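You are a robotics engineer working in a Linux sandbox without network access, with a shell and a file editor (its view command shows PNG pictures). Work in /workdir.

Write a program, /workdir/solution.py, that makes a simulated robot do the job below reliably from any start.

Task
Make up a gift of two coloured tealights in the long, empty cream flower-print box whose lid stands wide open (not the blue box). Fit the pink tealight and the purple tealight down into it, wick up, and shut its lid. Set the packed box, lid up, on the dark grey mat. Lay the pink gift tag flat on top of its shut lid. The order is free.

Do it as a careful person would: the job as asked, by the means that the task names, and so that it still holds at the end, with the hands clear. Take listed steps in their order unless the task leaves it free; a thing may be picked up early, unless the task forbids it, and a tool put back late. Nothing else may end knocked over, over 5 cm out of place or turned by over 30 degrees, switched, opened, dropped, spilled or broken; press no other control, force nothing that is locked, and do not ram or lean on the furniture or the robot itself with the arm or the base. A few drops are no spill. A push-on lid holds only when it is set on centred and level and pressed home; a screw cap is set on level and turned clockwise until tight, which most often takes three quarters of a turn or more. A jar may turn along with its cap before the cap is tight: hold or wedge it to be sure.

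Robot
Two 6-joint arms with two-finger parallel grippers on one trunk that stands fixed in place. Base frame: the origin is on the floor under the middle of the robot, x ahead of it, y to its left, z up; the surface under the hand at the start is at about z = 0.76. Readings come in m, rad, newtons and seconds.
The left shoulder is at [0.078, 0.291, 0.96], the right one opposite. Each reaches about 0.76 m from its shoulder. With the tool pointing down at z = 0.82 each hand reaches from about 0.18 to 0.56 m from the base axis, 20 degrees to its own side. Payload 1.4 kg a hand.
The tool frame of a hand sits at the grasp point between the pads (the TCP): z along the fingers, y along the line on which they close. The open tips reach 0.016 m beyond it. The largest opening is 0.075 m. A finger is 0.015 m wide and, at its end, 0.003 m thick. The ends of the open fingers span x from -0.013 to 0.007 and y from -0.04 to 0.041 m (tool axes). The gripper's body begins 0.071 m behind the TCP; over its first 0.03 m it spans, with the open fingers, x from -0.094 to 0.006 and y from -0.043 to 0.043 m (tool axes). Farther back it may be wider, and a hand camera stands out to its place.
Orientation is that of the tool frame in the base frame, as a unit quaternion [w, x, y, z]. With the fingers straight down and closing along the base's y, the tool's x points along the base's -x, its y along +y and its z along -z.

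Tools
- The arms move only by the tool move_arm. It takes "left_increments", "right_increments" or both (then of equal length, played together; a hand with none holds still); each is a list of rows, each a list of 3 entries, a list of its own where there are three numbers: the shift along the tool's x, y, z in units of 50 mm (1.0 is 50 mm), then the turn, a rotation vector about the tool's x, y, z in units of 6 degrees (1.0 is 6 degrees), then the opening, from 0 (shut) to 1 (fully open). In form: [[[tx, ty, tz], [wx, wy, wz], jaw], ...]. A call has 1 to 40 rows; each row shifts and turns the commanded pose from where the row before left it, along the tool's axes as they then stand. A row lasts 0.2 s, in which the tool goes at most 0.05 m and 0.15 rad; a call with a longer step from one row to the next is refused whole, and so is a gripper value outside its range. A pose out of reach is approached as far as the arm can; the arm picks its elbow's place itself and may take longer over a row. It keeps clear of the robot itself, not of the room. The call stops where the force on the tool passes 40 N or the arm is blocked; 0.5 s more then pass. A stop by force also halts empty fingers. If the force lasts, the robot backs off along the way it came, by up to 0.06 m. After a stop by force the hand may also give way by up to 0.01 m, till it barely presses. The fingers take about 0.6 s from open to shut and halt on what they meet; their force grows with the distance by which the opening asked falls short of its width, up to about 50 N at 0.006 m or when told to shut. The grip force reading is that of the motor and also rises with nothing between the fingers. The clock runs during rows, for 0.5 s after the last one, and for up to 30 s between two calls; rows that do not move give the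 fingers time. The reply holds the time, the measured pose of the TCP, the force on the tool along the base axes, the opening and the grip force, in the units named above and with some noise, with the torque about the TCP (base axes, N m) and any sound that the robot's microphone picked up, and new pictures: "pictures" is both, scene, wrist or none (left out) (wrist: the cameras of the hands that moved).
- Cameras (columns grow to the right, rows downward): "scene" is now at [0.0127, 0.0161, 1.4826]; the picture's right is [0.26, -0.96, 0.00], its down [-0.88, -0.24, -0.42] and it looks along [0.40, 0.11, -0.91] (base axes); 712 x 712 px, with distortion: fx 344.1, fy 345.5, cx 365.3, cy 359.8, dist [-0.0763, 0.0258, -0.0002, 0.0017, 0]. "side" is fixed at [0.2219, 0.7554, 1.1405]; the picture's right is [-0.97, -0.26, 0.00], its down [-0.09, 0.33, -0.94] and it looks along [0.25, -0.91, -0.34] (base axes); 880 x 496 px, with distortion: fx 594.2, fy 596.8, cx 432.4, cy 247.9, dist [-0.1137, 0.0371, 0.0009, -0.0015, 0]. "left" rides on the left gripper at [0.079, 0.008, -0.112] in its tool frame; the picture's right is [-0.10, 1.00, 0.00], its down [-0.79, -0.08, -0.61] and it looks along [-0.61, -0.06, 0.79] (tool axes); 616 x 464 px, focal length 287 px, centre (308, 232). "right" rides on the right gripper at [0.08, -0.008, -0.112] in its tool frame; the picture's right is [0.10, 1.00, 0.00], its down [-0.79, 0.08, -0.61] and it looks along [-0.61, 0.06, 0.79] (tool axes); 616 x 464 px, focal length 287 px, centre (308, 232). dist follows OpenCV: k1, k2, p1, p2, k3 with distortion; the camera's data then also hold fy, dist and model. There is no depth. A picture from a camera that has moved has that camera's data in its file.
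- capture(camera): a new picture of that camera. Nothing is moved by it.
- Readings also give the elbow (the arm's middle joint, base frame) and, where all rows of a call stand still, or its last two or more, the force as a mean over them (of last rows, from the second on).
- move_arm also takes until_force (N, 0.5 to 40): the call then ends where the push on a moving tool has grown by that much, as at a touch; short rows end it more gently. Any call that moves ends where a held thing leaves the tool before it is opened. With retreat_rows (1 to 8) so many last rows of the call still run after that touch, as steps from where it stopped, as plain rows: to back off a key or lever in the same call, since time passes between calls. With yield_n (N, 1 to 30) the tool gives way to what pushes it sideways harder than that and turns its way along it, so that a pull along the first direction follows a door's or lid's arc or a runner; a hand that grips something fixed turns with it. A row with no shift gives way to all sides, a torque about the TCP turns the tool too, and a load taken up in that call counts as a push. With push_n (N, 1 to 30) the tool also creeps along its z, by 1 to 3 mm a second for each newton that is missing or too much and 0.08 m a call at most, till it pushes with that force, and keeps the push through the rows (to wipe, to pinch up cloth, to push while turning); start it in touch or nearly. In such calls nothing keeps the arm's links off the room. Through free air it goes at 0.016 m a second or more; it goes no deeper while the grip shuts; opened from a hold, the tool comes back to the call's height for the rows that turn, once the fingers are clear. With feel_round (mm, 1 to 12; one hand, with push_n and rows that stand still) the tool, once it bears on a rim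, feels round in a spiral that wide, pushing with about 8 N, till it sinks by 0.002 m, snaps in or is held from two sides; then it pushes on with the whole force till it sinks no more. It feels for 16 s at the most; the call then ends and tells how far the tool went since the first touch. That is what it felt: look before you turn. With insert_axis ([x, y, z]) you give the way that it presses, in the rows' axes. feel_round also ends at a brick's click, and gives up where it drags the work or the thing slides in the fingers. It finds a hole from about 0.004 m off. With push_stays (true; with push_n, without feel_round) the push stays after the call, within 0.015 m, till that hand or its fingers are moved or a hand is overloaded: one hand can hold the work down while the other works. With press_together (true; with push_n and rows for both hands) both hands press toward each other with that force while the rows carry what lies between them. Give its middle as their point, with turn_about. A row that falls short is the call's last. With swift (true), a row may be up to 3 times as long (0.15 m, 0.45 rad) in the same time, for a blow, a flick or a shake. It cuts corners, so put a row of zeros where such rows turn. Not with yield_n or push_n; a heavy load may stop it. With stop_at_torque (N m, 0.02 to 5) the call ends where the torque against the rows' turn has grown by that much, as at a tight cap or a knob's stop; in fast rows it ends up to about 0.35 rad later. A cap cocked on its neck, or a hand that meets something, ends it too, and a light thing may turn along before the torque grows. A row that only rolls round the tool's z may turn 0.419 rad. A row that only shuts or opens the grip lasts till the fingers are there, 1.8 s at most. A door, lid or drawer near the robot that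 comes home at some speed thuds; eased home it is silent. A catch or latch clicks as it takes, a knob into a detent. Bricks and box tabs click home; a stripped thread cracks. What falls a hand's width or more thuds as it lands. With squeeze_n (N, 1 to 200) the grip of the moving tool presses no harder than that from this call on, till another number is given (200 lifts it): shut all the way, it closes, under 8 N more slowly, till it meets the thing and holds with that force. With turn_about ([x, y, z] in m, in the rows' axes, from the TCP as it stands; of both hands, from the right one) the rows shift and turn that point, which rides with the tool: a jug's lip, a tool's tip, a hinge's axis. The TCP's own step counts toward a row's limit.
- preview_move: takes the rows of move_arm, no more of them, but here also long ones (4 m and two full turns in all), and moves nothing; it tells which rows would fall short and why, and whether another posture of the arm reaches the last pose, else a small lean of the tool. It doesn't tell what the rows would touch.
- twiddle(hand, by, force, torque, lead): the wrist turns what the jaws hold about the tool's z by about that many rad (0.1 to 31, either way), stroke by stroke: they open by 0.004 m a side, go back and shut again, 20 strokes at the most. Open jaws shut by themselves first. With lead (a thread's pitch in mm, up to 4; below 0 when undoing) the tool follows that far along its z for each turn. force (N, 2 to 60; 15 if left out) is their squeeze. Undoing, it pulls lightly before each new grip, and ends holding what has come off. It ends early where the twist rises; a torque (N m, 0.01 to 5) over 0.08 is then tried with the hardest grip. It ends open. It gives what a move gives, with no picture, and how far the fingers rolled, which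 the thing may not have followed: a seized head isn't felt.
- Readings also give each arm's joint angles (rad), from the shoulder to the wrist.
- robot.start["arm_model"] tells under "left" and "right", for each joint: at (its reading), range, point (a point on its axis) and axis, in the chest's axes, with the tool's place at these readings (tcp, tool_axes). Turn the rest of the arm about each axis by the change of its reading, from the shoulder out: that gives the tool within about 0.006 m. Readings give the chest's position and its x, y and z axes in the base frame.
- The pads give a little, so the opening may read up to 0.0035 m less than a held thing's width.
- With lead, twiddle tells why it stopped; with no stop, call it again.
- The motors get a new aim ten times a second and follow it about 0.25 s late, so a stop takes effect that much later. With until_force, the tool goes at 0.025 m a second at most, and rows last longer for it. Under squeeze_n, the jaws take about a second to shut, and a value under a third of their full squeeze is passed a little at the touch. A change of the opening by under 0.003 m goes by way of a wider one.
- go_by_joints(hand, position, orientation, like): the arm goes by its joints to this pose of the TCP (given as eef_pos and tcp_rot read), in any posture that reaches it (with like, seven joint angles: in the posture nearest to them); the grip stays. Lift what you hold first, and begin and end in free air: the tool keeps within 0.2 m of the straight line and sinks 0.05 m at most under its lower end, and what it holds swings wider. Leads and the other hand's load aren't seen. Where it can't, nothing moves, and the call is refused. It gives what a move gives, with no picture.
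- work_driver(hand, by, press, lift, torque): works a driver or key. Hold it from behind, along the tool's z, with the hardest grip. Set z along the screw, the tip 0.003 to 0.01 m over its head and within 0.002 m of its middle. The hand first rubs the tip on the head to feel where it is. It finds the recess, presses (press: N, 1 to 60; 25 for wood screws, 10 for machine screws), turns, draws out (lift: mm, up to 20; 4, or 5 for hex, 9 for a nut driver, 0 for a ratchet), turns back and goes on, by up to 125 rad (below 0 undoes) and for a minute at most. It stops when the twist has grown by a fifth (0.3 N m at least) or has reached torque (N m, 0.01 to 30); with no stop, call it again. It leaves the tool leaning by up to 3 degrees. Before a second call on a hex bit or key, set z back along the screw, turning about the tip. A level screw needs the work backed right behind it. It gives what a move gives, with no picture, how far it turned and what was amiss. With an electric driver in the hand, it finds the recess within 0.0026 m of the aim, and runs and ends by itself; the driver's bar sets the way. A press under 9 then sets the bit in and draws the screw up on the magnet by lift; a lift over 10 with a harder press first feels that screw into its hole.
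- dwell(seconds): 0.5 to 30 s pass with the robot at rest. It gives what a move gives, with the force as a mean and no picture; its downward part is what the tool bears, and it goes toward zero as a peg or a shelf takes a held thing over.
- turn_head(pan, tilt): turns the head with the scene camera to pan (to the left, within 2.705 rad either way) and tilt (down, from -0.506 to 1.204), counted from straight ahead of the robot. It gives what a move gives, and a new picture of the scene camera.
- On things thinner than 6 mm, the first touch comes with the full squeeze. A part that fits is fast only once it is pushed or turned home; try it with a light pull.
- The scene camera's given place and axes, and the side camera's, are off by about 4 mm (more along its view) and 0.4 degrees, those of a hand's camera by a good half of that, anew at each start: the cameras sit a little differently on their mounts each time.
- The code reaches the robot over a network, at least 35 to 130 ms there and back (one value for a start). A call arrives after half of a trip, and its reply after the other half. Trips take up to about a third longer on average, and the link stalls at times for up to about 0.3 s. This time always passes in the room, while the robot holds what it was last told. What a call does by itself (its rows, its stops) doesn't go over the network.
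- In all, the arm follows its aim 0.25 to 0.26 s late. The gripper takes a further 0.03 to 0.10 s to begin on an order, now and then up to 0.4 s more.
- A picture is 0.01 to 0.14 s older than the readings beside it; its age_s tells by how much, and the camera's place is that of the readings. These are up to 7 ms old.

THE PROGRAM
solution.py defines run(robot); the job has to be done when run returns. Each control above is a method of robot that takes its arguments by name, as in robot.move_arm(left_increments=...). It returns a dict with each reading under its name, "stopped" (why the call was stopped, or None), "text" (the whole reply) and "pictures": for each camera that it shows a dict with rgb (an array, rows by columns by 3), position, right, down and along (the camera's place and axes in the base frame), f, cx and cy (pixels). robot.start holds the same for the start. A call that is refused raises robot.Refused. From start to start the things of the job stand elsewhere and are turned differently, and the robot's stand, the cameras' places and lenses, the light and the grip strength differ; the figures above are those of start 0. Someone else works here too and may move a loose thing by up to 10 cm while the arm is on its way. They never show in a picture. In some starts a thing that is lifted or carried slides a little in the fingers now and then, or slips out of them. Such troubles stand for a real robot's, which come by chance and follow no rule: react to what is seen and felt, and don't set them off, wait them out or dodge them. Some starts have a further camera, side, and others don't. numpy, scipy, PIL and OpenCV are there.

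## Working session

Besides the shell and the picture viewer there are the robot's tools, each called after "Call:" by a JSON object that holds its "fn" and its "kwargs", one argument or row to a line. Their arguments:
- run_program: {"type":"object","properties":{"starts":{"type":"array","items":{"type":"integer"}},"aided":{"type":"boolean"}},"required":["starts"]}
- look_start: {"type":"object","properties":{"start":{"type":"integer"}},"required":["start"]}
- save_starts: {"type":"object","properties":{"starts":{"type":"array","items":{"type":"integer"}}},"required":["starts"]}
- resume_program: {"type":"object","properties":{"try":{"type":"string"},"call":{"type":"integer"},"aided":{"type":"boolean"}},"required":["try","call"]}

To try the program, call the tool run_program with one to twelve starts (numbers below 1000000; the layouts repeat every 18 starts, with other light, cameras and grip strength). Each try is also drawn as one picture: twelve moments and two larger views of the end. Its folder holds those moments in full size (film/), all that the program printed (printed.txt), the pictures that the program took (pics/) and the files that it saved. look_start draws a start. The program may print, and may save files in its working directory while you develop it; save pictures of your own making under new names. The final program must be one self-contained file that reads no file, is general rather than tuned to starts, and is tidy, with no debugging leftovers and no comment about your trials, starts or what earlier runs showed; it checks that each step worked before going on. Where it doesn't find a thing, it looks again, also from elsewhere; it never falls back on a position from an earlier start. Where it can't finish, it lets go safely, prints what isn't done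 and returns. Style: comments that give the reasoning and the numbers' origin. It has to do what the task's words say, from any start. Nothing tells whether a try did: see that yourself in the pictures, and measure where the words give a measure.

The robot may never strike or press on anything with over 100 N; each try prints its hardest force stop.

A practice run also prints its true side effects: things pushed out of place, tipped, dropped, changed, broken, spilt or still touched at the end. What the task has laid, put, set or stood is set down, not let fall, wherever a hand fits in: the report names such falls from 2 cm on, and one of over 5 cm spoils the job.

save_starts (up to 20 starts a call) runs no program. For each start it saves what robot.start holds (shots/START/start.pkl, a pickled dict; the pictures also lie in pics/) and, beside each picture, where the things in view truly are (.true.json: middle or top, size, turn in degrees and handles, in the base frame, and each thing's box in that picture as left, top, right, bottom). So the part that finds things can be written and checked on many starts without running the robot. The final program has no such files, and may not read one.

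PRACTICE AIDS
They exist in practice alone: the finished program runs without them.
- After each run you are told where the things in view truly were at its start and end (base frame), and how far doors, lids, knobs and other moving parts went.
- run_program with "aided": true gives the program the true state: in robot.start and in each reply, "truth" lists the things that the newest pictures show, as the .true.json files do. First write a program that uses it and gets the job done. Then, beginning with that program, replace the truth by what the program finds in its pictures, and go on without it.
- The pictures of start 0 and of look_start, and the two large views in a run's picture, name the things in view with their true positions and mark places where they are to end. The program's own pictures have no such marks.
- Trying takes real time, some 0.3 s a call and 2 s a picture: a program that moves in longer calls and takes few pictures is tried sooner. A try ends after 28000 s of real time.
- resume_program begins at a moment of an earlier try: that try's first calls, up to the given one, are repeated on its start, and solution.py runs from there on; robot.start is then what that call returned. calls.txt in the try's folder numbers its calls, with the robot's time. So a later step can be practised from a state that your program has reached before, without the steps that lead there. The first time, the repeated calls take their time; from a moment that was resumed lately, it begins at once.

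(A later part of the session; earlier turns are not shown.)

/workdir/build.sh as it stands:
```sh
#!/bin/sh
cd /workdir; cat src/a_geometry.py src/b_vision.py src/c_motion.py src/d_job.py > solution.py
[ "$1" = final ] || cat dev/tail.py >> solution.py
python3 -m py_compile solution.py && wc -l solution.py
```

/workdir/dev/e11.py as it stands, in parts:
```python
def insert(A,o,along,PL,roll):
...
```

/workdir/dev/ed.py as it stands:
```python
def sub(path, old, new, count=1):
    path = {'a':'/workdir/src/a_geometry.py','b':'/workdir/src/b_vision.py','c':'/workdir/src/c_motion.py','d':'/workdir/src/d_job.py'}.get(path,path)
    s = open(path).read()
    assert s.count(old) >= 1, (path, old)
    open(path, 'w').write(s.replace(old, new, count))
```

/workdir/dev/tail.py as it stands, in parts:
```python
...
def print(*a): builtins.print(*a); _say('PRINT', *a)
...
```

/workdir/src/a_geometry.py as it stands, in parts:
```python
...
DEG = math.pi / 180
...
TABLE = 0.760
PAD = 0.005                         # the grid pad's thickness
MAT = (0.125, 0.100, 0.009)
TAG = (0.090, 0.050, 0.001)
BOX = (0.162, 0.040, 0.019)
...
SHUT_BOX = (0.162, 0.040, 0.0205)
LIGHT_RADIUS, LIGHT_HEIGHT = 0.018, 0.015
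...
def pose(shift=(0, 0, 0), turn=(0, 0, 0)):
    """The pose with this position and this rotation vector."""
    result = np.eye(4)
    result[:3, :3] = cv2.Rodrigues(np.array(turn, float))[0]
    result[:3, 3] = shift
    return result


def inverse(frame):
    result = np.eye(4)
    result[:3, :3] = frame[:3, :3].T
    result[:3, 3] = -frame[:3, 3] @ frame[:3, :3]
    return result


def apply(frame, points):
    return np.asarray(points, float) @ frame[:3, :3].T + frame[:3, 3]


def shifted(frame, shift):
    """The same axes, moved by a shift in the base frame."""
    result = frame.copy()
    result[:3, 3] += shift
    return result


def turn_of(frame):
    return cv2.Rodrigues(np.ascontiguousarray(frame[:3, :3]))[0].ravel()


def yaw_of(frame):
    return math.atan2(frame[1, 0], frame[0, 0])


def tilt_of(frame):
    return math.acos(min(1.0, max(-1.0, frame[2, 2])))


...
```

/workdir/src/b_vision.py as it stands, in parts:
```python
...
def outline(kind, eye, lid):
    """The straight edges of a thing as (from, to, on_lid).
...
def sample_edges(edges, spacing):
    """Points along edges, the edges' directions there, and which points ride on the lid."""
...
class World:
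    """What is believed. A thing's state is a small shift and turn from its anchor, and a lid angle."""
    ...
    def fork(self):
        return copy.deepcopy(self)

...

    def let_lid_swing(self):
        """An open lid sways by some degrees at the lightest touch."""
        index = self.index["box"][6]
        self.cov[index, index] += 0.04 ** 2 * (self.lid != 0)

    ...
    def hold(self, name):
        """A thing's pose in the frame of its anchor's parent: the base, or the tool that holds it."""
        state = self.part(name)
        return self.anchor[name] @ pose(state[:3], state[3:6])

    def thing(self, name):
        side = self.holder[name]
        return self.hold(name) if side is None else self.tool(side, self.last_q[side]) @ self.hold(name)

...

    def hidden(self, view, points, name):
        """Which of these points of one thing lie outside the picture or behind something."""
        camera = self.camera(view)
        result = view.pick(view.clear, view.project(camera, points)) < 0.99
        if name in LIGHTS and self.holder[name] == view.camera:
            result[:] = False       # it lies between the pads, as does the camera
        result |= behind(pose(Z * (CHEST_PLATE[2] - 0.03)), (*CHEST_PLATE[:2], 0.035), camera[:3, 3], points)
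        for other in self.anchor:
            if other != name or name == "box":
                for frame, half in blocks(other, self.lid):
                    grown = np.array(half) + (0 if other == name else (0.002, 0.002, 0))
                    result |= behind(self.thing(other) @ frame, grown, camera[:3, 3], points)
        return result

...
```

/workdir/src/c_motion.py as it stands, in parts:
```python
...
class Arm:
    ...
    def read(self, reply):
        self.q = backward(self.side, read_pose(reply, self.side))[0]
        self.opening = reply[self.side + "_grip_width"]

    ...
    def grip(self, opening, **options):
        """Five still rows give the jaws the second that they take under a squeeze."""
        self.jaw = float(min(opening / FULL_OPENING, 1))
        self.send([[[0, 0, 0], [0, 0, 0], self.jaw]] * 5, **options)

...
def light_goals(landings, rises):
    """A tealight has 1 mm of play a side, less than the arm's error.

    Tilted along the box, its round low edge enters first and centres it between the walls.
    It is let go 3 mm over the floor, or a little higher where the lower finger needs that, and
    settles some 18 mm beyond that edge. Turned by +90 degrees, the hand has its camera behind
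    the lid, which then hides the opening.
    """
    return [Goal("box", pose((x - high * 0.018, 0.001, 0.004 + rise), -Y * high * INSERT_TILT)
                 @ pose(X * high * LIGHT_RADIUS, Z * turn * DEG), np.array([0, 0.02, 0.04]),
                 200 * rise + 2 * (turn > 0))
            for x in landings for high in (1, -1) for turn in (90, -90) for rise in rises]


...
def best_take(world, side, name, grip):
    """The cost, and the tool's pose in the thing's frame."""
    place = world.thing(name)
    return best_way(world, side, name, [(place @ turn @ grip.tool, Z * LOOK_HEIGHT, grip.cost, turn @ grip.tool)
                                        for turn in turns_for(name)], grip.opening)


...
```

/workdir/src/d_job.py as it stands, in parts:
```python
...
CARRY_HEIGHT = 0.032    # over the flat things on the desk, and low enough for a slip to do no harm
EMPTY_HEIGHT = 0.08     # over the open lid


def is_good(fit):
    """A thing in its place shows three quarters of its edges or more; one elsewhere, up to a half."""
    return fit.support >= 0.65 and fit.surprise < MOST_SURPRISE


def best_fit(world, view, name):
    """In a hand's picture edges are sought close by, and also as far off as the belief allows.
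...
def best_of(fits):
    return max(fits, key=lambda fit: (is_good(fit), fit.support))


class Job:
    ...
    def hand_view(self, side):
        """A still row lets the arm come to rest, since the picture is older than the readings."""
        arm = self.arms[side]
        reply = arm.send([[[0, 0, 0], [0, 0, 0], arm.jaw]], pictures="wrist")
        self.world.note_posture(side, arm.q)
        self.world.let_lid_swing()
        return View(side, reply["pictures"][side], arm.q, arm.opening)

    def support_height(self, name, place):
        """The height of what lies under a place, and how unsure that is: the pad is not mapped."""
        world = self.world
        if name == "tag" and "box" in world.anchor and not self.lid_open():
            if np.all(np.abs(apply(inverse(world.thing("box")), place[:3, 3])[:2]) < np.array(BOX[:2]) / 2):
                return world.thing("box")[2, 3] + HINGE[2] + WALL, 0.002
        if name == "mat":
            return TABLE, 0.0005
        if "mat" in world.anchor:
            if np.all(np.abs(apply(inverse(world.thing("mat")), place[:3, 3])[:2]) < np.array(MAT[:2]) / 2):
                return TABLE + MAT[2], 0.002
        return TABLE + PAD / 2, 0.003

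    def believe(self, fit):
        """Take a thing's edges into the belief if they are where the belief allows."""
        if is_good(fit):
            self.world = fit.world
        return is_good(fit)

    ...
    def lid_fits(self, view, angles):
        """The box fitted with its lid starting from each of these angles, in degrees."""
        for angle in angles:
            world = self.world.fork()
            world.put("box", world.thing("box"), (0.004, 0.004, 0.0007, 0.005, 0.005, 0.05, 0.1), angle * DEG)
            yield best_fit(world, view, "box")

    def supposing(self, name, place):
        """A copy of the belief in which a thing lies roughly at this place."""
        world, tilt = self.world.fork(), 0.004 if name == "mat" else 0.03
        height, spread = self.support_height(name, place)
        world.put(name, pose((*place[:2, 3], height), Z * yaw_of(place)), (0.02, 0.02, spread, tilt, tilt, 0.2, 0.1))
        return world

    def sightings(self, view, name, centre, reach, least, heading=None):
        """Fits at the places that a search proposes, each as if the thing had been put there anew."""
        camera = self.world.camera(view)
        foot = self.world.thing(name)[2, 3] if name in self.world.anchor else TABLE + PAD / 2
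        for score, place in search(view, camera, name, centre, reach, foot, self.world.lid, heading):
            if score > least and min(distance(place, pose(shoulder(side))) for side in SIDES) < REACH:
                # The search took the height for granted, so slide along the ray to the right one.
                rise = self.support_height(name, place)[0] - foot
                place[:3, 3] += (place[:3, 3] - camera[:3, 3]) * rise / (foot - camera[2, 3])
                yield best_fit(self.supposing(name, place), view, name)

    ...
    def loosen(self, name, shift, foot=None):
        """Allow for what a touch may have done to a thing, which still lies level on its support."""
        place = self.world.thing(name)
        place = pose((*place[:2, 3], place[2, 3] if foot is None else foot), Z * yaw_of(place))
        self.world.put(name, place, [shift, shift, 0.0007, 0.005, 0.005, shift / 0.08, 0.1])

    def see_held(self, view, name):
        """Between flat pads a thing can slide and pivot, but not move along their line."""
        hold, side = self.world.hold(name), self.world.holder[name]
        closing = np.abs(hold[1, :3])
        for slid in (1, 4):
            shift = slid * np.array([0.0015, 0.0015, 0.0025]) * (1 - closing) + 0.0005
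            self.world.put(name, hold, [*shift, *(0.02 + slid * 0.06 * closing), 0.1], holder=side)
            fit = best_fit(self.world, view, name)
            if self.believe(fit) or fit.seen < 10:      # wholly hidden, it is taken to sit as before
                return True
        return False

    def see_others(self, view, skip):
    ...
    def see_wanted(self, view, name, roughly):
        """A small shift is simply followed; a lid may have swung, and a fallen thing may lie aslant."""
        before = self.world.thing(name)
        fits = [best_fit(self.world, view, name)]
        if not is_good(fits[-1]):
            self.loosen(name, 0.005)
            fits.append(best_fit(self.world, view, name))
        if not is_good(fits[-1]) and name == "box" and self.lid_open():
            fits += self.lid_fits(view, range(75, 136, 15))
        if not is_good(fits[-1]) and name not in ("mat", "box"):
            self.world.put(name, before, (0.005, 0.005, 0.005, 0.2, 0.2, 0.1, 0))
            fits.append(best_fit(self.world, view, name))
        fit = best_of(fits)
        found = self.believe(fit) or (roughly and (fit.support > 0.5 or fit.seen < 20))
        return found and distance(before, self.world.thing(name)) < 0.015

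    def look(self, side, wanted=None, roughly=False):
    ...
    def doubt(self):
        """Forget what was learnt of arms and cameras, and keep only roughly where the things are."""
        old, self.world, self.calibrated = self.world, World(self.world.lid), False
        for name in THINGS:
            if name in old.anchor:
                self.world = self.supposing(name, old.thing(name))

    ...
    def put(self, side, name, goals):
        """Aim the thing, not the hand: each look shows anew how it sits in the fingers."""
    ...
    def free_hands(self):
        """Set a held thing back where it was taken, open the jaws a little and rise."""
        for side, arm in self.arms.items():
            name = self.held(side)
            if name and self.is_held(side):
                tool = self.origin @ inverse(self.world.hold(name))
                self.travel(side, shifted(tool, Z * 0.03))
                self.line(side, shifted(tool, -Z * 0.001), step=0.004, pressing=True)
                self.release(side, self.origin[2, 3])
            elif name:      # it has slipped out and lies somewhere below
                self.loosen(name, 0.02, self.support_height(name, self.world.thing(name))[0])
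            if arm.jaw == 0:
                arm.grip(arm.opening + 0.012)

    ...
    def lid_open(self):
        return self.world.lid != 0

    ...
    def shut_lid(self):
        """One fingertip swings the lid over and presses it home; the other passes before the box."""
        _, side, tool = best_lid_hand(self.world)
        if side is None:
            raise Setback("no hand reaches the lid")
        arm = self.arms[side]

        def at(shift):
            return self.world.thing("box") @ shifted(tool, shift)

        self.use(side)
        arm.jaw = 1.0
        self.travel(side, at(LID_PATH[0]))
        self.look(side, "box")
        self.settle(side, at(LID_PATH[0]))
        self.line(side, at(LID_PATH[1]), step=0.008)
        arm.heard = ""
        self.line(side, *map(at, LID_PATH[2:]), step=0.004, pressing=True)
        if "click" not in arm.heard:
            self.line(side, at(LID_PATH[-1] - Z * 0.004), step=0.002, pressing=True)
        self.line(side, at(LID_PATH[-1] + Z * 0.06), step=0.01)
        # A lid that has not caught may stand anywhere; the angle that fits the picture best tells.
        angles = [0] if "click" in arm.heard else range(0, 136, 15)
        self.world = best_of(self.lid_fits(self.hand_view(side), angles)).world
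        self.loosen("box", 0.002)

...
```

```bash
cd /workdir && cat > /tmp/e.py <<'EOF'
exec(open('/workdir/dev/ed.py').read())
s=open('/workdir/src/d_job.py').read()
a=s.index("    def support_height(self"); b=s.index("    def believe(self, fit)")
s=s[:a]+s[b:]
open('/workdir/src/d_job.py','w').write(s)
sub('b','''    def hidden(self, view, points, name):''','''    def resting(self, name, place):
        """How a thing comes to lie at a place: on the lowest plane that clears what is under its rim.

        The grid pad is not mapped, so the desk counts as half way up to it.
        """
        level = pose((*place[:2, 3], TABLE), Z * yaw_of(place))
        if name == "mat":
            return level
        rim = sample_edges(outline(name, Z, 0), 0.003)[0]
        heights = np.full(len(rim), PAD / 2)
        for other, size in [("mat", MAT)] + [("box", SHUT_BOX)] * (name == "tag" and self.lid == 0):
            if other in self.anchor:        # an overlap of 3 mm may be no more than an error
                frame = self.thing(other)
                over = np.abs(apply(inverse(frame) @ level, rim)[:, :2]) < np.array(size[:2]) / 2 - 0.003
                heights[over.all(axis=1)] = frame[2, 3] + size[2] - TABLE
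        slopes = np.mgrid[-20:21, -20:21].reshape(2, -1).T * 0.04
        middles = (heights - slopes @ rim[:, :2].T).max(axis=1)
        best = (middles + 0.002 * np.hypot(*slopes.T)).argmin()     # of equals, the most level
        return level @ pose(Z * middles[best], np.cross((*np.arctan(slopes[best]), 0), Z))

    def supposing(self, name, place):
        """A copy of the belief in which a thing lies roughly at this place."""
        world, frame = self.fork(), self.resting(name, place)
        slant = tilt_of(frame)      # what leans on an edge may well have slid down it
        height, tilt = (0.0005, 0.004) if name == "mat" else (0.003 + 0.01 * slant, 0.03 + 0.4 * slant)
        world.put(name, frame, (0.02, 0.02, height, tilt, tilt, 0.2, 0.1))
        return world

    def hidden(self, view, points, name):''')
sub('d','''    def supposing(self, name, place):
        """A copy of the belief in which a thing lies roughly at this place."""
        world, tilt = self.world.fork(), 0.004 if name == "mat" else 0.03
        height, spread = self.support_height(name, place)
        world.put(name, pose((*place[:2, 3], height), Z * yaw_of(place)), (0.02, 0.02, spread, tilt, tilt, 0.2, 0.1))
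        return world

''','')
sub('d','rise = self.support_height(name, place)[0] - foot','rise = self.world.resting(name, place)[2, 3] - foot')
sub('d','best_fit(self.supposing(name, place), view, name)','best_fit(self.world.supposing(name, place), view, name)',2)
sub('d','self.world = self.supposing(name, old.thing(name))','self.world = self.world.supposing(name, old.thing(name))')
sub('d','self.loosen(name, 0.02, self.support_height(name, self.world.thing(name))[0])','self.world = self.world.supposing(name, self.world.thing(name))')
# lid fits that keep the holder
sub('d','''            world.put("box", world.thing("box"), (0.004, 0.004, 0.0007, 0.005, 0.005, 0.05, 0.1), angle * DEG)
''','''            world.set_lid(angle * DEG)
''')
sub('b','''    def let_lid_swing(self):''','''    def set_lid(self, angle):
        index = self.index["box"][6]
        self.state[index], self.cov[index], self.cov[:, index] = angle, 0, 0
        self.cov[index, index] = 0.1 ** 2 * (angle != 0)

    def let_lid_swing(self):''')
sub('d','''        self.world = best_of(self.lid_fits(self.hand_view(side), angles)).world
''','''        self.loosen("box", 0.004)
        self.world = best_of(self.lid_fits(self.hand_view(side), angles)).world
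''')
sub('d','''            fit = best_fit(self.world, view, name)
            if self.believe(fit) or fit.seen < 10:      # wholly hidden, it is taken to sit as before
                return True
        return False
''','''            fits.append(best_fit(self.world, view, name))
            if not is_good(fits[-1]) and name == "box" and self.lid_open():
                fits += self.lid_fits(view, OPEN_ANGLES)
            fit = best_of(fits)
            if self.believe(fit) or fit.seen < 10:      # wholly hidden, it is taken to sit as before
                return True
        if name == "box" and fit.support > 0.5:         # in its own shade, its edges are faint
            self.world = fit.world
        return self.world is fit.world
''')
sub('d','''        closing = np.abs(hold[1, :3])
''','''        closing, fits = np.abs(hold[1, :3]), []
''')
sub('d','self.lid_fits(view, range(75, 136, 15))','self.lid_fits(view, OPEN_ANGLES)')
sub('d','''EMPTY_HEIGHT = 0.08     # over the open lid
''','''EMPTY_HEIGHT = 0.08     # over the open lid
OPEN_ANGLES = range(75, 136, 10)        # degrees at which a lid may stay once it has swung
''')
sub('c','np.array([0, 0.02, 0.04])','np.array([0, 0.005, 0.036])')
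sub('c','''    """The cost, and the tool's pose in the thing's frame."""
    place = world.thing(name)
''','''    """The cost, and the tool's pose in the thing's frame. Tips that sweep may touch what it lies on."""
    place = world.thing(name)
    place = shifted(place, Z * grip.press * (1 + 2 * tilt_of(place)))
''')
EOF
python3 /tmp/e.py && grep -n "support_height\|self.supposing" src/*.py; ./build.sh && python3 - <<'EOF'
import sys; sys.path.insert(0,'/workdir')
exec(open('/workdir/src/a_geometry.py').read()+open('/workdir/src/b_vision.py').read())
w=World(0); w.put('mat',pose((0.3,0,TABLE)),[0]*7); w.put('box',pose((0.3,0,TABLE+0.009)),[0]*7)
for n in ('tag','pink','box'):
  for y in (0,0.012,0.022,0.03,0.04,0.05,0.06,0.07,0.08):
    f=w.resting(n,pose((0.3,y,0))); print(n,y,round((f[2,3]-TABLE)*1000,1),np.round(turn_of(f)/DEG))
EOF
```

```text
1667 solution.pyTraceback (most recent call last):
  File "<stdin>", line 6, in <module>
  File "<string>", line 673, in resting
TypeError: can't multiply sequence by non-int of type 'numpy.bool'
```

```bash
cd /workdir && cat > /tmp/e.py <<'EOF'
exec(open('/workdir/dev/ed.py').read())
sub('b','(name == "tag" and self.lid == 0)','(name == "tag" and not self.lid)')
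sub('d','''        if name == "box" and fit.support > 0.5:         # in its own shade, its edges are faint
            self.world = fit.world
        return self.world is fit.world
''','''        if name != "box" or fit.support <= 0.5:
            return False
        self.world = fit.world      # in its own shade, the box shows little more than half of its edges
        return True
''')
EOF
python3 /tmp/e.py; ./build.sh && python3 - <<'EOF'
import sys; sys.path.insert(0,'/workdir')
exec(open('/workdir/src/a_geometry.py').read()+open('/workdir/src/b_vision.py').read())
w=World(0); w.put('mat',pose((0.3,0,TABLE)),[0]*7); w.put('box',pose((0.3,0,TABLE+0.009)),[0]*7)
for n in ('tag','pink','box'):
  for y in (0,0.012,0.022,0.03,0.04,0.05,0.06,0.07,0.08):
    f=w.resting(n,pose((0.3,y,0))); print(n,y,round((f[2,3]-TABLE)*1000,1),np.round(turn_of(f)/DEG))
EOF
cat >> dev/x_drop.py <<'EOF'
EOF
sed -i "s/^_PLANS = {.*/_PLANS = {(0.312, 0.180): [('pink', 'over'), ('purple', 'over'), ('tag', 'edge2')],/; s/(0.288, 0.065): .*/(0.288, 0.065): [('tag', 'edge')],/; s/(0.290, 0.095): .*/(0.290, 0.095): [('box', 'over'), ('pink', 'over'), ('tag', 'edge3')],/; s/(0.299, 0.052): .*/(0.299, 0.052): [('purple', 'over'), ('tag', 'edge4')]}/" dev/x_drop.py
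sed -i "s/    if mode == 'edge': .*/    if mode.startswith('edge'): T = shifted(T, s.world.thing('box')[:3, 1] * {'edge': 0.028, 'edge2': 0.045, 'edge3': -0.024, 'edge4': -0.06}[mode])/" dev/x_drop.py; cat dev/x_drop.py | head -8; cat dev/x_drop.py >> solution.py
```

```text
1668 solution.py
tag 0 29.5 [0. 0. 0.]
tag 0.012 29.5 [0. 0. 0.]
tag 0.022 23.5 [-39.   0.   0.]
tag 0.03 16.5 [-27.   0.   0.]
tag 0.04 16.5 [-27.   0.   0.]
tag 0.05 8.1 [-11.   0.   0.]
tag 0.06 6.0 [-7.  0.  0.]
tag 0.07 6.0 [-7.  0.  0.]
tag 0.08 2.5 [0. 0. 0.]
pink 0 9.0 [0. 0. 0.]
pink 0.012 9.0 [0. 0. 0.]
pink 0.022 9.0 [0. 0. 0.]
pink 0.03 9.0 [0. 0. 0.]
pink 0.04 9.0 [0. 0. 0.]
pink 0.05 7.6 [-16.   0.   0.]
pink 0.06 6.3 [-11.   0.   0.]
pink 0.07 2.5 [0. 0. 0.]
pink 0.08 2.5 [0. 0. 0.]
box 0 9.0 [0. 0. 0.]
box 0.012 9.0 [0. 0. 0.]
box 0.022 9.0 [0. 0. 0.]
box 0.03 5.8 [-9.  0.  0.]
box 0.04 5.8 [-9.  0.  0.]
box 0.05 5.8 [-9.  0.  0.]
box 0.06 5.8 [-9.  0.  0.]
box 0.07 2.5 [0. 0. 0.]
box 0.08 2.5 [0. 0. 0.]

# my own faults, to try the recovery: chosen by the layout
_PLANS = {(0.312, 0.180): [('pink', 'over'), ('purple', 'over'), ('tag', 'edge2')],
          (0.288, 0.065): [('tag', 'edge')],
          (0.290, 0.095): [('box', 'over'), ('pink', 'over'), ('tag', 'edge3')],
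          (0.299, 0.052): [('purple', 'over'), ('tag', 'edge4')]}
_put = Job.put; _F = {}
def _faulty(s, side, name, goals):
```

```bash
cd /workdir && cat > /tmp/e.py <<'EOF'
exec(open('/workdir/dev/ed.py').read())
sub('b','''on the lowest plane that clears what is under its rim.''','''on the lowest plane that clears what is under it.''')
sub('b','''        rim = sample_edges(outline(name, Z, 0), 0.003)[0]
        heights = np.full(len(rim), PAD / 2)
''','''        size = {"box": BOX, "tag": TAG}.get(name, [1.8 * LIGHT_RADIUS] * 3)     # a square of the disc's area
        foot = np.mgrid[-0.5:0.5:25j, -0.5:0.5:25j, :1].reshape(3, -1).T * size
        heights = np.full(len(foot), PAD / 2)
''')
sub('b','''apply(inverse(frame) @ level, rim)''','''apply(inverse(frame) @ level, foot)''')
sub('b','''slopes @ rim[:, :2].T''','''slopes @ foot[:, :2].T''')
EOF
python3 /tmp/e.py; ./build.sh && python3 - <<'EOF'
import sys,time; sys.path.insert(0,'/workdir')
exec(open('/workdir/src/a_geometry.py').read()+open('/workdir/src/b_vision.py').read())
w=World(0); w.put('mat',pose((0.3,0,TABLE)),[0]*7); w.put('box',pose((0.3,0,TABLE+0.009)),[0]*7)
t=time.time()
for n in ('tag','pink','box'):
  print(n,[(y,round(float(w.resting(n,pose((0.3,y,0)))[2,3]-TABLE)*1000,1),round(tilt_of(w.resting(n,pose((0.3,y,0))))/DEG)) for y in (0,0.012,0.022,0.03,0.04,0.05,0.06,0.07,0.08)])
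print(time.time()-t)
EOF
cat dev/x_drop.py >> solution.py
```

```text
1669 solution.py
tag [(0, 29.5, 0), (0.012, 29.5, 0), (0.022, 25.2, 34), (0.03, 20.2, 33), (0.04, 16.5, 27), (0.05, 8.2, 11), (0.06, 6.7, 9), (0.07, 6.0, 7), (0.08, 2.5, 0)]
pink [(0, 9.0, 0), (0.012, 9.0, 0), (0.022, 9.0, 0), (0.03, 9.0, 0), (0.04, 9.0, 0), (0.05, 7.7, 18), (0.06, 6.3, 11), (0.07, 2.5, 0), (0.08, 2.5, 0)]
box [(0, 9.0, 0), (0.012, 9.0, 0), (0.022, 9.0, 0), (0.03, 9.0, 0), (0.04, 9.0, 0), (0.05, 8.1, 16), (0.06, 6.5, 11), (0.07, 2.5, 0), (0.08, 2.5, 0)]
0.25144433975219727
```

Call:
{"fn": "run_program", "kwargs": {
  "starts": [0,5,6,7],
  "aided": true
}}

```text
start 0: the program ran to its end; ended at 1289 s after 442 calls; force stops 0; side effects: none; picture: runs/031_start0/film.png
truly, at the start (base frame, m): tealight middle [0.5, -0.063, 0.772], turned -110.0 degrees; flowered gift box top [0.485, 0.055, 0.766], turned 99.0 degrees; tealight middle [0.516, 0.274, 0.767], turned -159.0 degrees; flowered gift box lid middle [0.455, 0.05, 0.805], turned to 120.2 degrees (shut 0.0, open 135.0); flowered gift box middle [0.485, 0.055, 0.774], turned 99.0 degrees; piercing mat top [0.312, 0.18, 0.769], turned 148.0 degrees; chipboard tag middle [0.333, -0.18, 0.761], turned 6.0 degrees; piercing mat middle [0.312, 0.18, 0.764], turned 152.0 degrees; peach paper sheet middle [0.495, -0.4, 0.76], its own corners [[0.417, -0.298, 0.761], [0.425, -0.508, 0.76], [0.573, -0.502, 0.76], [0.565, -0.293, 0.76]], 100% lying open; powdered tag middle [0.455, -0.625, 0.761], turned -85.0 degrees; ribbon middle [0.55, 0.137, 0.771], its own corners [[0.52, 0.152, 0.776], [0.52, 0.152, 0.767], [0.531, 0.107, 0.767], [0.53, 0.107, 0.776]], 13% lying open; peach ribbon spool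 middle [0.552, 0.137, 0.771], turned -90.0 degrees; chipboard tag middle [0.465, 0.4, 0.761], turned -82.0 degrees; grid pad middle [0.57, 0.002, 0.762], turned -90.0 degrees; paper piercer middle [0.582, 0.034, 0.77], turned -64.0 degrees; rubber stamp middle [0.63, -0.44, 0.773], turned -80.0 degrees
truly, at the end (base frame, m): tealight middle [0.348, 0.174, 0.787], turned -43.0 degrees; flowered gift box top [0.312, 0.182, 0.77], turned 0.0 degrees; tealight middle [0.516, 0.274, 0.767], turned -159.0 degrees; flowered gift box lid middle [0.312, 0.214, 0.808], turned to 124.7 degrees (shut 0.0, open 135.0); flowered gift box middle [0.312, 0.182, 0.778], turned 0.0 degrees; piercing mat top [0.312, 0.18, 0.769], turned 148.0 degrees; chipboard tag middle [0.333, -0.18, 0.761], turned 6.0 degrees; powdered tag middle [0.455, -0.625, 0.761], turned -85.0 degrees; chipboard tag middle [0.465, 0.4, 0.761], turned -82.0 degrees; score board middle [0.5, 0.604, 0.767], turned -90.0 degrees; peach paper sheet middle [0.495, -0.4, 0.76], its own corners [[0.417, -0.298, 0.761], [0.425, -0.508, 0.76], [0.573, -0.502, 0.76], [0.565, -0.293, 0.76]], 100% lying open
truly, parts that move: flowered gift box lid turns from 0 (shut) to 135 (open) degrees: 120.2 at the start, 120.2 to 124.7 on the way, 124.7 at the end; green gift box lid turns from 0 (shut) to 135 (open) degrees: -0 at the start, -0 to -0 on the way, -0 at the end
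Looking afresh: dropped on purpose
Looking afresh: not found: pink
Looking afresh: not found: pink
Looking afresh: not found: pink
Looking afresh: not found: pink
Looking afresh: not found: pink
Not done: finding the pink

start 5: the program ran to its end; ended at 469 s after 159 calls; force stops 0; side effects: none; picture: runs/031_start5/film.png
truly, at the start (base frame, m): tealight middle [0.505, -0.063, 0.772], turned -91.0 degrees; flowered gift box top [0.535, 0.055, 0.766], turned 99.0 degrees; tealight middle [0.564, 0.304, 0.767], turned 171.0 degrees; flowered gift box lid middle [0.505, 0.05, 0.805], turned to 120.2 degrees (shut 0.0, open 135.0); flowered gift box middle [0.535, 0.055, 0.774], turned 99.0 degrees; piercing mat top [0.288, 0.065, 0.769], turned 13.0 degrees; chipboard tag middle [0.259, -0.065, 0.761], turned 104.0 degrees; piercing mat middle [0.288, 0.065, 0.764], turned 17.0 degrees; bone folder middle [0.579, -0.107, 0.768], turned -148.0 degrees; ball stylus middle [0.609, -0.132, 0.77], turned -164.0 degrees; grid pad middle [0.62, 0.002, 0.762], turned -90.0 degrees; ribbon middle [0.6, 0.137, 0.771], its own corners [[0.57, 0.152, 0.776], [0.57, 0.152, 0.767], [0.581, 0.107, 0.767], [0.58, 0.107, 0.776]], 13% lying open; peach ribbon spool middle [0.602, 0.137, 0.771], turned -90.0 degrees; chipboard tag middle [0.515, 0.4, 0.761], turned -82.0 degrees; paper piercer middle [0.632, 0.034, 0.77], turned -64.0 degrees; tape runner middle [0.685, -0.178, 0.773], turned 6.0 degrees
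truly, at the end (base frame, m): tealight middle [0.27, 0.099, 0.777], turned -78.0 degrees; flowered gift box top [0.295, 0.072, 0.77], turned -47.0 degrees; tealight middle [0.315, 0.05, 0.777], turned -148.0 degrees; flowered gift box lid middle [0.293, 0.07, 0.788], turned to -0.0 degrees (shut 0.0, open 135.0); flowered gift box middle [0.295, 0.072, 0.778], turned -47.0 degrees; piercing mat top [0.289, 0.066, 0.769], turned 13.0 degrees; chipboard tag middle [0.266, 0.054, 0.782], turned 133.0 degrees; powdered tag middle [0.505, -0.625, 0.761], turned -85.0 degrees
truly, parts that move: flowered gift box lid turns from 0 (shut) to 135 (open) degrees: 120.2 at the start, -0 to 133 on the way, -0 at the end
Looking afresh: dropped on purpose
Looking afresh: the tag is not between the fingers
Looking afresh: no hand can bring the tag to its place
Looking afresh: the tag is not between the fingers
Looking afresh: no hand can bring the tag to its place
Looking afresh: no hand can bring the tag to its place
Not done: laying the tag on the lid

start 6: the program ran to its end; ended at 696 s after 188 calls; force stops 0; side effects: none; picture: runs/031_start6/film.png
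truly, at the start (base frame, m): tealight middle [0.536, -0.114, 0.772], turned 169.0 degrees; flowered gift box top [0.535, 0.005, 0.766], turned 99.0 degrees; tealight middle [0.485, 0.218, 0.767], turned 173.0 degrees; flowered gift box lid middle [0.505, 0.0, 0.805], turned to 120.2 degrees (shut 0.0, open 135.0); flowered gift box middle [0.535, 0.005, 0.774], turned 99.0 degrees; piercing mat top [0.29, 0.095, 0.769], turned -166.0 degrees; chipboard tag middle [0.308, -0.238, 0.761], turned 10.0 degrees; piercing mat middle [0.29, 0.095, 0.764], turned -162.0 degrees; ribbon middle [0.6, 0.087, 0.771], its own corners [[0.57, 0.102, 0.776], [0.57, 0.102, 0.767], [0.581, 0.057, 0.767], [0.58, 0.057, 0.776]], 13% lying open; peach ribbon spool middle [0.602, 0.087, 0.771], turned -90.0 degrees; peach paper sheet middle [0.545, -0.45, 0.76], its own corners [[0.467, -0.348, 0.761], [0.475, -0.558, 0.76], [0.623, -0.552, 0.76], [0.615, -0.343, 0.76]], 100% lying open; chipboard tag middle [0.515, 0.35, 0.761], turned -82.0 degrees; powdered tag middle [0.505, -0.675, 0.761], turned -85.0 degrees; grid pad middle [0.62, -0.048, 0.762], turned -90.0 degrees; paper piercer middle [0.632, -0.016, 0.77], turned -64.0 degrees; bone folder middle [0.579, -0.157, 0.768], turned -148.0 degrees
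truly, at the end (base frame, m): tealight middle [0.32, 0.061, 0.786], turned -179.0 degrees; flowered gift box top [0.293, 0.094, 0.77], turned -46.0 degrees; tealight middle [0.485, 0.218, 0.767], turned 173.0 degrees; flowered gift box lid middle [0.317, 0.118, 0.805], turned to 135.0 degrees (shut 0.0, open 135.0); flowered gift box middle [0.293, 0.094, 0.778], turned -46.0 degrees; piercing mat top [0.29, 0.095, 0.769], turned -166.0 degrees; chipboard tag middle [0.308, -0.238, 0.761], turned 10.0 degrees; powdered tag middle [0.505, -0.675, 0.761], turned -85.0 degrees
truly, parts that move: flowered gift box lid turns from 0 (shut) to 135 (open) degrees: 120.2 at the start, 120.2 to 135 on the way, 135 at the end; green gift box lid turns from 0 (shut) to 135 (open) degrees: -0 at the start, -0 to -0 on the way, -0 at the end
Looking afresh: dropped on purpose
Looking afresh: the pink is not where it was
Looking afresh: dropped on purpose
Not done: finding the pink

start 7: the program ran to its end; ended at 371 s after 130 calls; force stops 0; side effects: none; picture: runs/031_start7/film.png
truly, at the start (base frame, m): tealight middle [0.505, -0.065, 0.772], turned 175.0 degrees; flowered gift box top [0.485, 0.055, 0.766], turned 99.0 degrees; tealight middle [0.5, 0.253, 0.767], turned 160.0 degrees; flowered gift box lid middle [0.455, 0.05, 0.805], turned to 120.2 degrees (shut 0.0, open 135.0); flowered gift box middle [0.485, 0.055, 0.774], turned 99.0 degrees; piercing mat top [0.299, 0.052, 0.769], turned -159.0 degrees; chipboard tag middle [0.249, -0.162, 0.761], turned 99.0 degrees; piercing mat middle [0.299, 0.052, 0.764], turned -155.0 degrees; peach paper sheet middle [0.495, -0.4, 0.76], its own corners [[0.417, -0.298, 0.761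], [0.425, -0.508, 0.76], [0.573, -0.502, 0.76], [0.565, -0.292, 0.76]], 100% lying open; powdered tag middle [0.455, -0.625, 0.761], turned -85.0 degrees; ribbon middle [0.55, 0.137, 0.771], its own corners [[0.52, 0.152, 0.776], [0.52, 0.152, 0.767], [0.531, 0.107, 0.767], [0.53, 0.107, 0.776]], 13% lying open; peach ribbon spool middle [0.552, 0.137, 0.771], turned -90.0 degrees; rubber stamp middle [0.63, -0.44, 0.773], turned -80.0 degrees; glue stick middle [0.64, -0.53, 0.808], turned -90.0 degrees; ink pad lid middle [0.64, -0.34, 0.773], turned -90.0 degrees; grid pad middle [0.57, 0.002, 0.762], turned -90.0 degrees
truly, at the end (base frame, m): tealight middle [0.275, 0.084, 0.777], turned -171.0 degrees; flowered gift box top [0.299, 0.057, 0.77], turned -47.0 degrees; tealight middle [0.319, 0.036, 0.777], turned -151.0 degrees; flowered gift box lid middle [0.298, 0.055, 0.788], turned to -0.0 degrees (shut 0.0, open 135.0); flowered gift box middle [0.299, 0.057, 0.778], turned -47.0 degrees; piercing mat top [0.299, 0.052, 0.769], turned -159.0 degrees; chipboard tag middle [0.3, 0.058, 0.79], turned 134.0 degrees; powdered tag middle [0.455, -0.625, 0.761], turned -85.0 degrees; score board middle [0.5, 0.604, 0.767], turned -90.0 degrees; chipboard tag middle [0.465, 0.4, 0.761], turned -82.0 degrees; peach paper sheet middle [0.495, -0.4, 0.76], its own corners [[0.417, -0.298, 0.761], [0.425, -0.508, 0.76], [0.573, -0.502, 0.76], [0.565, -0.292, 0.76]], 100% lying open
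truly, parts that move: flowered gift box lid turns from 0 (shut) to 135 (open) degrees: 120.2 at the start, -0 to 135 on the way, -0 at the end
Looking afresh: dropped on purpose
Looking afresh: dropped on purpose
The gift is made up.
```

```bash
cd /workdir && cat dev/crop.py; cat dev/mont.py; grep -n "PRINT" runs/031_start0/out.txt runs/031_start6/out.txt runs/031_start5/out.txt| cut -c1-150; sed -n '/FAULT pink/,+12p' runs/031_start0/out.txt | cut -c1-200; sed -n '/FAULT tag/,+60p' runs/031_start5/out.txt | cut -c1-200
```

```text
# crop.py run:x,y ... last scene picture with the first head pose, round a place
exec(open('/workdir/dev/ov.py').read().split("if __name__")[0])
ims=[]
for a in sys.argv[1:]:
    run,xy,*k=a.split(':');P=sorted(glob.glob(f'runs/{run}/pics/*_scene.png'));p=P[int(k[0]) if k else -1]
    pic=json.load(open(p[:-4]+'.json'));pic['rgb']=cv2.imread(p)[...,::-1];v=View('scene',pic)
    c=v.project(v.given,np.array([*map(float,xy.split(',')),0.78]));k=5;h=45
    M=np.float32([[k,0,-k*(c[0]-h)],[0,k,-k*(c[1]-h)]])
    ims.append(cv2.warpAffine(cv2.imread(p),M,(2*h*k,2*h*k),flags=cv2.INTER_CUBIC))
cv2.imwrite('v/m.png',np.hstack(ims))
import cv2,sys,numpy as np
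out,cols,scale=sys.argv[1],int(sys.argv[2]),float(sys.argv[3])
ims=[]
for f in sys.argv[4:]:
    i=cv2.imread(f);i=cv2.resize(i,None,fx=scale,fy=scale,interpolation=cv2.INTER_AREA if scale<1 else cv2.INTER_CUBIC)
    cv2.putText(i,f.split('/')[-1][:-4],(3,12),0,0.45,(0,255,255),1);ims.append(i)
H=max(i.shape[0] for i in ims);W=max(i.shape[1] for i in ims)
R=(len(ims)+cols-1)//cols
M=np.zeros((H*R,W*cols,3),np.uint8)
for k,i in enumerate(ims): M[k//cols*H:k//cols*H+i.shape[0],k%cols*W:k%cols*W+i.shape[1]]=i
cv2.imwrite(out,M)
runs/031_start0/out.txt:100:PRINT FAULT pink over
runs/031_start0/out.txt:104:PRINT Looking afresh: dropped on purpose
runs/031_start0/out.txt:254:PRINT Looking afresh: not found: pink
runs/031_start0/out.txt:419:PRINT Looking afresh: not found: pink
runs/031_start0/out.txt:650:PRINT Looking afresh: not found: pink
runs/031_start0/out.txt:813:PRINT Looking afresh: not found: pink
runs/031_start0/out.txt:936:PRINT Looking afresh: not found: pink
runs/031_start0/out.txt:1191:PRINT Not done: finding the pink
runs/031_start6/out.txt:65:PRINT FAULT box over
runs/031_start6/out.txt:69:PRINT Looking afresh: dropped on purpose
runs/031_start6/out.txt:135:PRINT Looking afresh: the pink is not where it was
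runs/031_start6/out.txt:162:PRINT FAULT pink over
runs/031_start6/out.txt:166:PRINT Looking afresh: dropped on purpose
runs/031_start6/out.txt:696:PRINT Not done: finding the pink
runs/031_start5/out.txt:217:PRINT FAULT tag edge
runs/031_start5/out.txt:221:PRINT Looking afresh: dropped on purpose
runs/031_start5/out.txt:247:PRINT Looking afresh: the tag is not between the fingers
runs/031_start5/out.txt:261:PRINT Looking afresh: no hand can bring the tag to its place
runs/031_start5/out.txt:323:PRINT Looking afresh: the tag is not between the fingers
runs/031_start5/out.txt:351:PRINT Looking afresh: no hand can bring the tag to its place
runs/031_start5/out.txt:363:PRINT Looking afresh: no hand can bring the tag to its place
runs/031_start5/out.txt:364:PRINT Not done: laying the tag on the lid
PRINT FAULT pink over
   52 line r to [329.6 167.6 835.7] err [ 4.  -2.1 -2. ] rot [-0.2  0.1 -0.6] f [2.8, 3.6, -1.7] w 0.0349
   53 grip (0.0489,) -> 0.0487 moved [ 0.1 -0.1  0.1] f [2.2, 5.5, -1.0]
   54 grip (0,) -> 0.0001 moved [0.1 0.1 0.9] f [1.1, 2.2, -0.2]
PRINT Looking afresh: dropped on purpose
   55 grip (0,) -> 0.0001 moved [-0.   0.1 -0. ] f [1.2, 2.5, -0.3]
   56 grip (0.0121,) -> 0.0119 moved [-0.2 -0.5 -0.1] f [1.3, -0.8, -1.5]
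== survey [] call 56 t=179
   57 line r to [ 152.3 -553.7  976. ] err [ 0.4  3.7 -3.6] rot [ 0.3 -0.6  0. ] f [1.9, -2.8, 0.5] w 0.0119
      fit 58 scene mat 0.84/63 s0 d [-0. -0. -0.] at [308.4 177.  759.9] tilt 0.0 yaw 151.8 
      search mat 0.43@0.308,0.173 0.36@0.304,0.110 0.30@0.323,0.113
      fit 58 scene mat 0.83/64 s0 d [-0.1  4.3  0. ] at [308.3 176.9 760. ] tilt 0.0 yaw 151.9 
      fit 58 scene mat 0.14/80 s5 d [-22.3   9.2  -0. ] at [281.5 118.7 760. ] tilt 0.0 yaw 159.3  BAD
PRINT FAULT tag edge
   110 line l to [265.1  51.8 840.8] err [-1.9 -2.7  0.4] rot [-0.3  0.1 -0.1] f [2.3, -3.8, -0.9] w 0.0494
   111 grip (0.0634,) -> 0.0634 moved [-0.7 -0.  -0.1] f [-0.4, 0.2, -0.1]
   112 grip (0,) -> 0.0 moved [0.2 0.1 0. ] f [0.6, -0.2, 0.0]
PRINT Looking afresh: dropped on purpose
   113 grip (0,) -> 0.0 moved [ 0.   0.  -0.1] f [-0.4, -0.1, 0.2]
   114 grip (0.012,) -> 0.0118 moved [-0.1  0.   0. ] f [-0.6, 0.3, 0.1]
== survey [] call 114 t=305
   115 line l to [152.3 553.7 976. ] err [-3.  -0.  -0.8] rot [0.2 0.  0.1] f [0.8, 0.6, -2.5] w 0.0118
      fit 116 scene mat 1.00/72 s0 d [0. 0. 0.] at [287.4  64.2 760.5] tilt 0.0 yaw 17.8 
      fit 116 scene box 0.84/77 s0 d [ 0.2 -0.1 -0. ] at [286.   70.9 769. ] tilt 0.0 yaw 133.8 lid 0 truth-est [ 5.  -3.9 -0. ] tilt 0
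      search box 0.55@0.295,0.074 0.48@0.289,0.068 0.47@0.305,0.058
      fit 116 scene box 0.54/79 s0 d [-0.7 -5.5 -0.9] at [293.9  68.5 768.6] tilt 0.5 yaw 129.6 lid 0 truth-est [-2.9 -1.5  0.4] tilt 0 BAD
      fit 116 scene box 0.90/77 s0 d [ 2.2 -1.7 -0.3] at [290.8  66.3 769.2] tilt 0.6 yaw 133.9 lid 0 truth-est [ 0.2  0.7 -0.2] tilt 0
      fit 116 scene box 0.44/78 s0 d [ 0.4 -3.3 -0.1] at [305.5  54.2 769.4] tilt 0.2 yaw 129.4 lid 0 truth-est [-14.5  12.8  -0.4] tilt 0 BAD
      fit 116 scene box 0.87/77 s0 d [ 0.7  0.  -0.6] at [286.4  71.  768.9] tilt 1.1 yaw 134.2 lid 0 truth-est [ 4.6 -4.   0.1] tilt 0
      fit 116 scene tag 1.00/44 s2 d [-3.   0.7  4.6] at [260.6  49.5 787.1] tilt 32.2 yaw -46.6 truth-est [  2.4   1.5 -18.1] tilt 31
== lay_tag [] call 116 t=312
== take left tag lean 0 at [-0.  0. 16.] call 116
   117 line l to [253.9  44.2 860.7] err [ 1.5 -0.8  2.3] rot [-0.3 -0.   0.3] f [0.6, 0.5, 0.8] w 0.0663
      fit 118 left mat 0.92/60 s2 d [ 0.  0. -0.] at [287.4  64.3 760.5] tilt 0.0 yaw 17.8 truth-est [ 0.6  0.7 -0.5] tilt 0
      fit 118 left box 0.71/78 s1 d [-0.2  0.3 -0.2] at [285.8  71.2 768.9] tilt 0.1 yaw 133.7 lid 0 truth-est [ 5.2 -4.2  0.1] tilt 0
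      fit 118 left tag 1.00/36 s1 d [ 0.6  0.2 -1.8] at [261.2  49.7 785.3] tilt 30.4 yaw -46.5 truth-est [  1.8   1.3 -16.3] tilt 31
   119 line l to [255.3  44.2 821.1] err [0.8 2.2 0.9] rot [ 0.3 -0.4 -0.1] f [-1.6, 2.1, 2.4] w 0.0663
      fit 120 left mat 0.87/38 s3 d [ 0.  0. -0.] at [287.5  64.3 760.5] tilt 0.0 yaw 17.8 truth-est [ 0.5  0.7 -0.5] tilt 0
      fit 120 left box 0.65/65 s2 d [-0.3  0.5 -0.2] at [285.7  71.4 768.8] tilt 0.1 yaw 133.9 lid 0 truth-est [ 5.3 -4.4  0.2] tilt 0 BAD
      fit 120 left tag 1.00/33 s0 d [ 0.  -0.1 -0.1] at [261.3  49.7 785. ] tilt 31.1 yaw -46.4 truth-est [  1.7   1.3 -16. ] tilt 31
   121 line l to [255.2  44.  820.7] err [-0.1  0.7 -0.8] rot [0.  0.1 0. ] f [-2.3, 4.9, -0.7] w 0.0663
   122 line l to [255.2  44.  794.7] err [ 1.1 -1.5  7.6] rot [-0.4  0.1  0.2] f [-0.2, -0.4, 5.6] w 0.0659
   123 grip (0,) -> 0.0 moved [-0.3  0.3 -5.8] f [-0.1, -0.5, 3.5]
PRINT Looking afresh: the tag is not between the fingers
   124 grip (0.012,) -> 0.012 moved [1.2 1.2 1.2] f [0.5, -0.3, 2.7]
== survey [] call 124 t=334
   125 line l to [152.3 553.7 976. ] err [-0.4 -0.3 -3. ] rot [-0.3  0.2  0.1] f [0.4, -0.9, -2.6] w 0.0118
      fit 126 scene mat 0.99/74 s0 d [0. 0. 0.] at [287.5  64.3 760.5] tilt 0.0 yaw 17.8 
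      fit 126 scene box 0.30/100 s0 d [ 0.1 -0.  -0. ] at [286.1  70.9 769. ] tilt 0.1 yaw 133.8 lid 0 truth-est [ 6.9 -1.9 -0. ] tilt 0 BAD
      search box 0.55@0.296,0.075 0.47@0.302,0.081 0.46@0.299,0.066
      fit 126 scene box 0.47/100 s0 d [ 1.4 -2.8 -0.6] at [297.6  72.6 768.9] tilt 0.5 yaw 126.9 lid 0 truth-est [-4.6 -3.6  0.1] tilt 0 BAD
      fit 126 scene box 0.36/100 s0 d [ 0.5  1.3 -0. ] at [302.8  82.7 769.5] tilt 0.0 yaw 142.3 lid 0 truth-est [ -9.8 -13.7  -0.5] tilt 0 BAD
      fit 126 scene box 0.70/100 s0 d [-6.8  3.  -0.3] at [292.5  69.4 769.2] tilt 0.6 yaw 133.8 lid 0 truth-est [ 0.5 -0.4 -0.2] tilt 0
      fit 126 scene box 0.70/100 s0 d [ 6.5 -1.6 -0.3] at [292.4  69.3 769.3] tilt 0.7 yaw 133.9 lid 0 truth-est [ 0.6 -0.3 -0.3] tilt 0
      fit 126 scene tag 0.96/28 s4 d [1.5 2.4 0.1] at [262.8  52.1 785.1] tilt 0.0 yaw -47.0 truth-est [  2.2   0.9 -16.1] tilt 30
== lay_tag [] call 126 t=342
== plan_stop ['tag'] call 126 t=342
PRINT Looking afresh: no hand can bring the tag to its place
== survey [] call 126 t=342
      fit 127 scene mat 1.00/75 s0 d [-3.7  5.   0. ] at [283.8  69.3 760. ] tilt 0.0 yaw 17.5 
      fit 127 scene box 0.90/77 s0 d [-3.1  3.8 -0.5] at [289.4  73.1 768.5] tilt 0.8 yaw 133.8 lid 0 truth-est [ 3.6 -4.1  0.5] tilt 0
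      fit 127 scene tag 1.00/44 s1 d [0.  0.6 1.4] at [262.8  52.7 782.9] tilt 25.1 yaw -45.5 truth-est [  2.2   0.3 -13.9] tilt 30
== calibrate ['left'] call 127 t=343
   128 line l to [273.4  49.2 890.2] err [ 1.3  2.3 -0.7] rot [-0.4  0.1  0. ] f [-0.2, 1.2, 0.8] w 0.0746
      fit 129 left mat 0.95/55 s3 d [ 4. -1.  0.] at [288.7  67.7 760. ] tilt 0.0 yaw 17.5 truth-est [-0.7 -1.7 -0. ] tilt 0
      fit 129 left box 0.67/86 s1 d [-0.4 -0.3  0.1] at [293.1  71.9 768.8] tilt 0.7 yaw 133.5 lid 0 truth-est [-0.1 -2.9  0.2] tilt 0
      fit 129 left tag 1.00/44 s5 d [-0.1  0.6  3.5] at [266.3  52.3 787.3] tilt 24.2 yaw -45.3 truth-est [ -1.3   0.7 -18.3] tilt 30
   131 line l to [304.1  79.9 890.2] err [-2.3  0.5 -3.4] rot [ 1.   0.8 -0.1] f [-1.5, 0.6, -1.7] w 0.0746
      fit 132 left mat 1.00/29 s2 d [0.9 0.2 0. ] at [291.8  68.4 760. ] tilt 0.1 yaw 17.4 truth-est [-3.8 -2.4  0. ] tilt 0
      fit 132 left box 0.84/116 s2 d [-0.2 -0.6  0.1] at [295.8  72.3 769.1] tilt 1.0 yaw 133.5 lid 0 truth-est [-2.8 -3.3 -0.1] tilt 0
      fit 132 left tag 0.95/44 s21 d [-0.8  1.  -4.5] at [266.3  53.7 782.4] tilt 28.2 yaw -46.1 truth-est [ -1.3  -0.7 -13.4] tilt 30
   133 line l to [324.2  45.8 884. ] err [ 2.2 -2.5  4.3] rot [-0.5 -0.5  0.4] f [0.5, -0.4, 0.2] w 0.0746
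      fit 134 left mat 1.00/56 s2 d [ 1. -1. -0.] at [292.7  67.6 760. ] tilt 0.1 yaw 17.4 truth-est [-4.7 -1.6  0. ] tilt 0
      fit 134 left box 0.89/56 s1 d [ 0.2 -0.3  0.1] at [297.1  71.  769.1] tilt 1.0 yaw 133.4 lid 0 truth-est [-4.1 -2.  -0.1] tilt 0
```

```bash
cd /workdir && ls runs/031_start0/pics | sed -n 1,60p | tr '\n' ' '; python3 dev/crop.py 031_start0:0.34,0.175:6 031_start6:0.315,0.065:12 031_start5:0.27,0.055 && cp v/m.png v/a.png; ls runs/031_start0/film; sed -n 1,3p runs/031_start0/calls.txt | cut -c1-200
```

```text
000_left.json 000_left.png 000_right.json 000_right.png 000_scene.json 000_scene.png 000_side.json 000_side.png 005_scene.json 005_scene.png 008_left.json 008_left.png 012_left.json 012_left.png 015_left.json 015_left.png 022_right.json 022_right.png 026_right.json 026_right.png 029_right.json 029_right.png 032_scene.json 032_scene.png 035_left.json 035_left.png 037_left.json 037_left.png 045_left.json 045_left.png 049_left.json 049_left.png 051_left.json 051_left.png 060_scene.json 060_scene.png 062_right.json 062_right.png 065_right.json 065_right.png 069_right.json 069_right.png 079_scene.json 079_scene.png 081_right.json 081_right.png 084_scene.json 084_scene.png 085_scene.json 085_scene.png 086_scene.json 086_scene.png 087_scene.json 087_scene.png 088_scene.json 088_scene.png 090_left.json 090_left.png 092_left.json 092_left.png 00_0s.png
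01_653s.png
02_777s.png
03_902s.png
04_1020s.png
05_1064s.png
06_1101s.png
07_1142s.png
08_1212s.png
09_1251s.png
10_1255s.png
11_1289s.png
1 5.5 s move_arm
2 10.5 s move_arm
3 11.8 s turn_head
```

View /workdir/v/a.png

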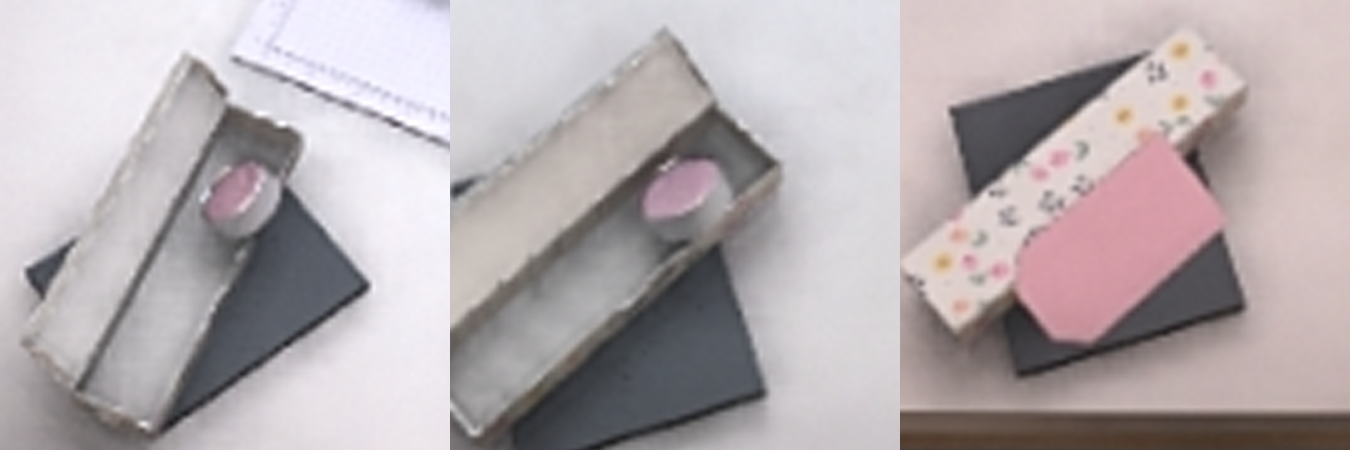

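```bash
cd /workdir && cat > /tmp/e.py <<'EOF'
exec(open('/workdir/dev/ed.py').read())
sub('c','np.array([0, 0.005, 0.036])','Z * 0.033')
EOF
python3 /tmp/e.py; ./build.sh
```

```text
1669 solution.py
```

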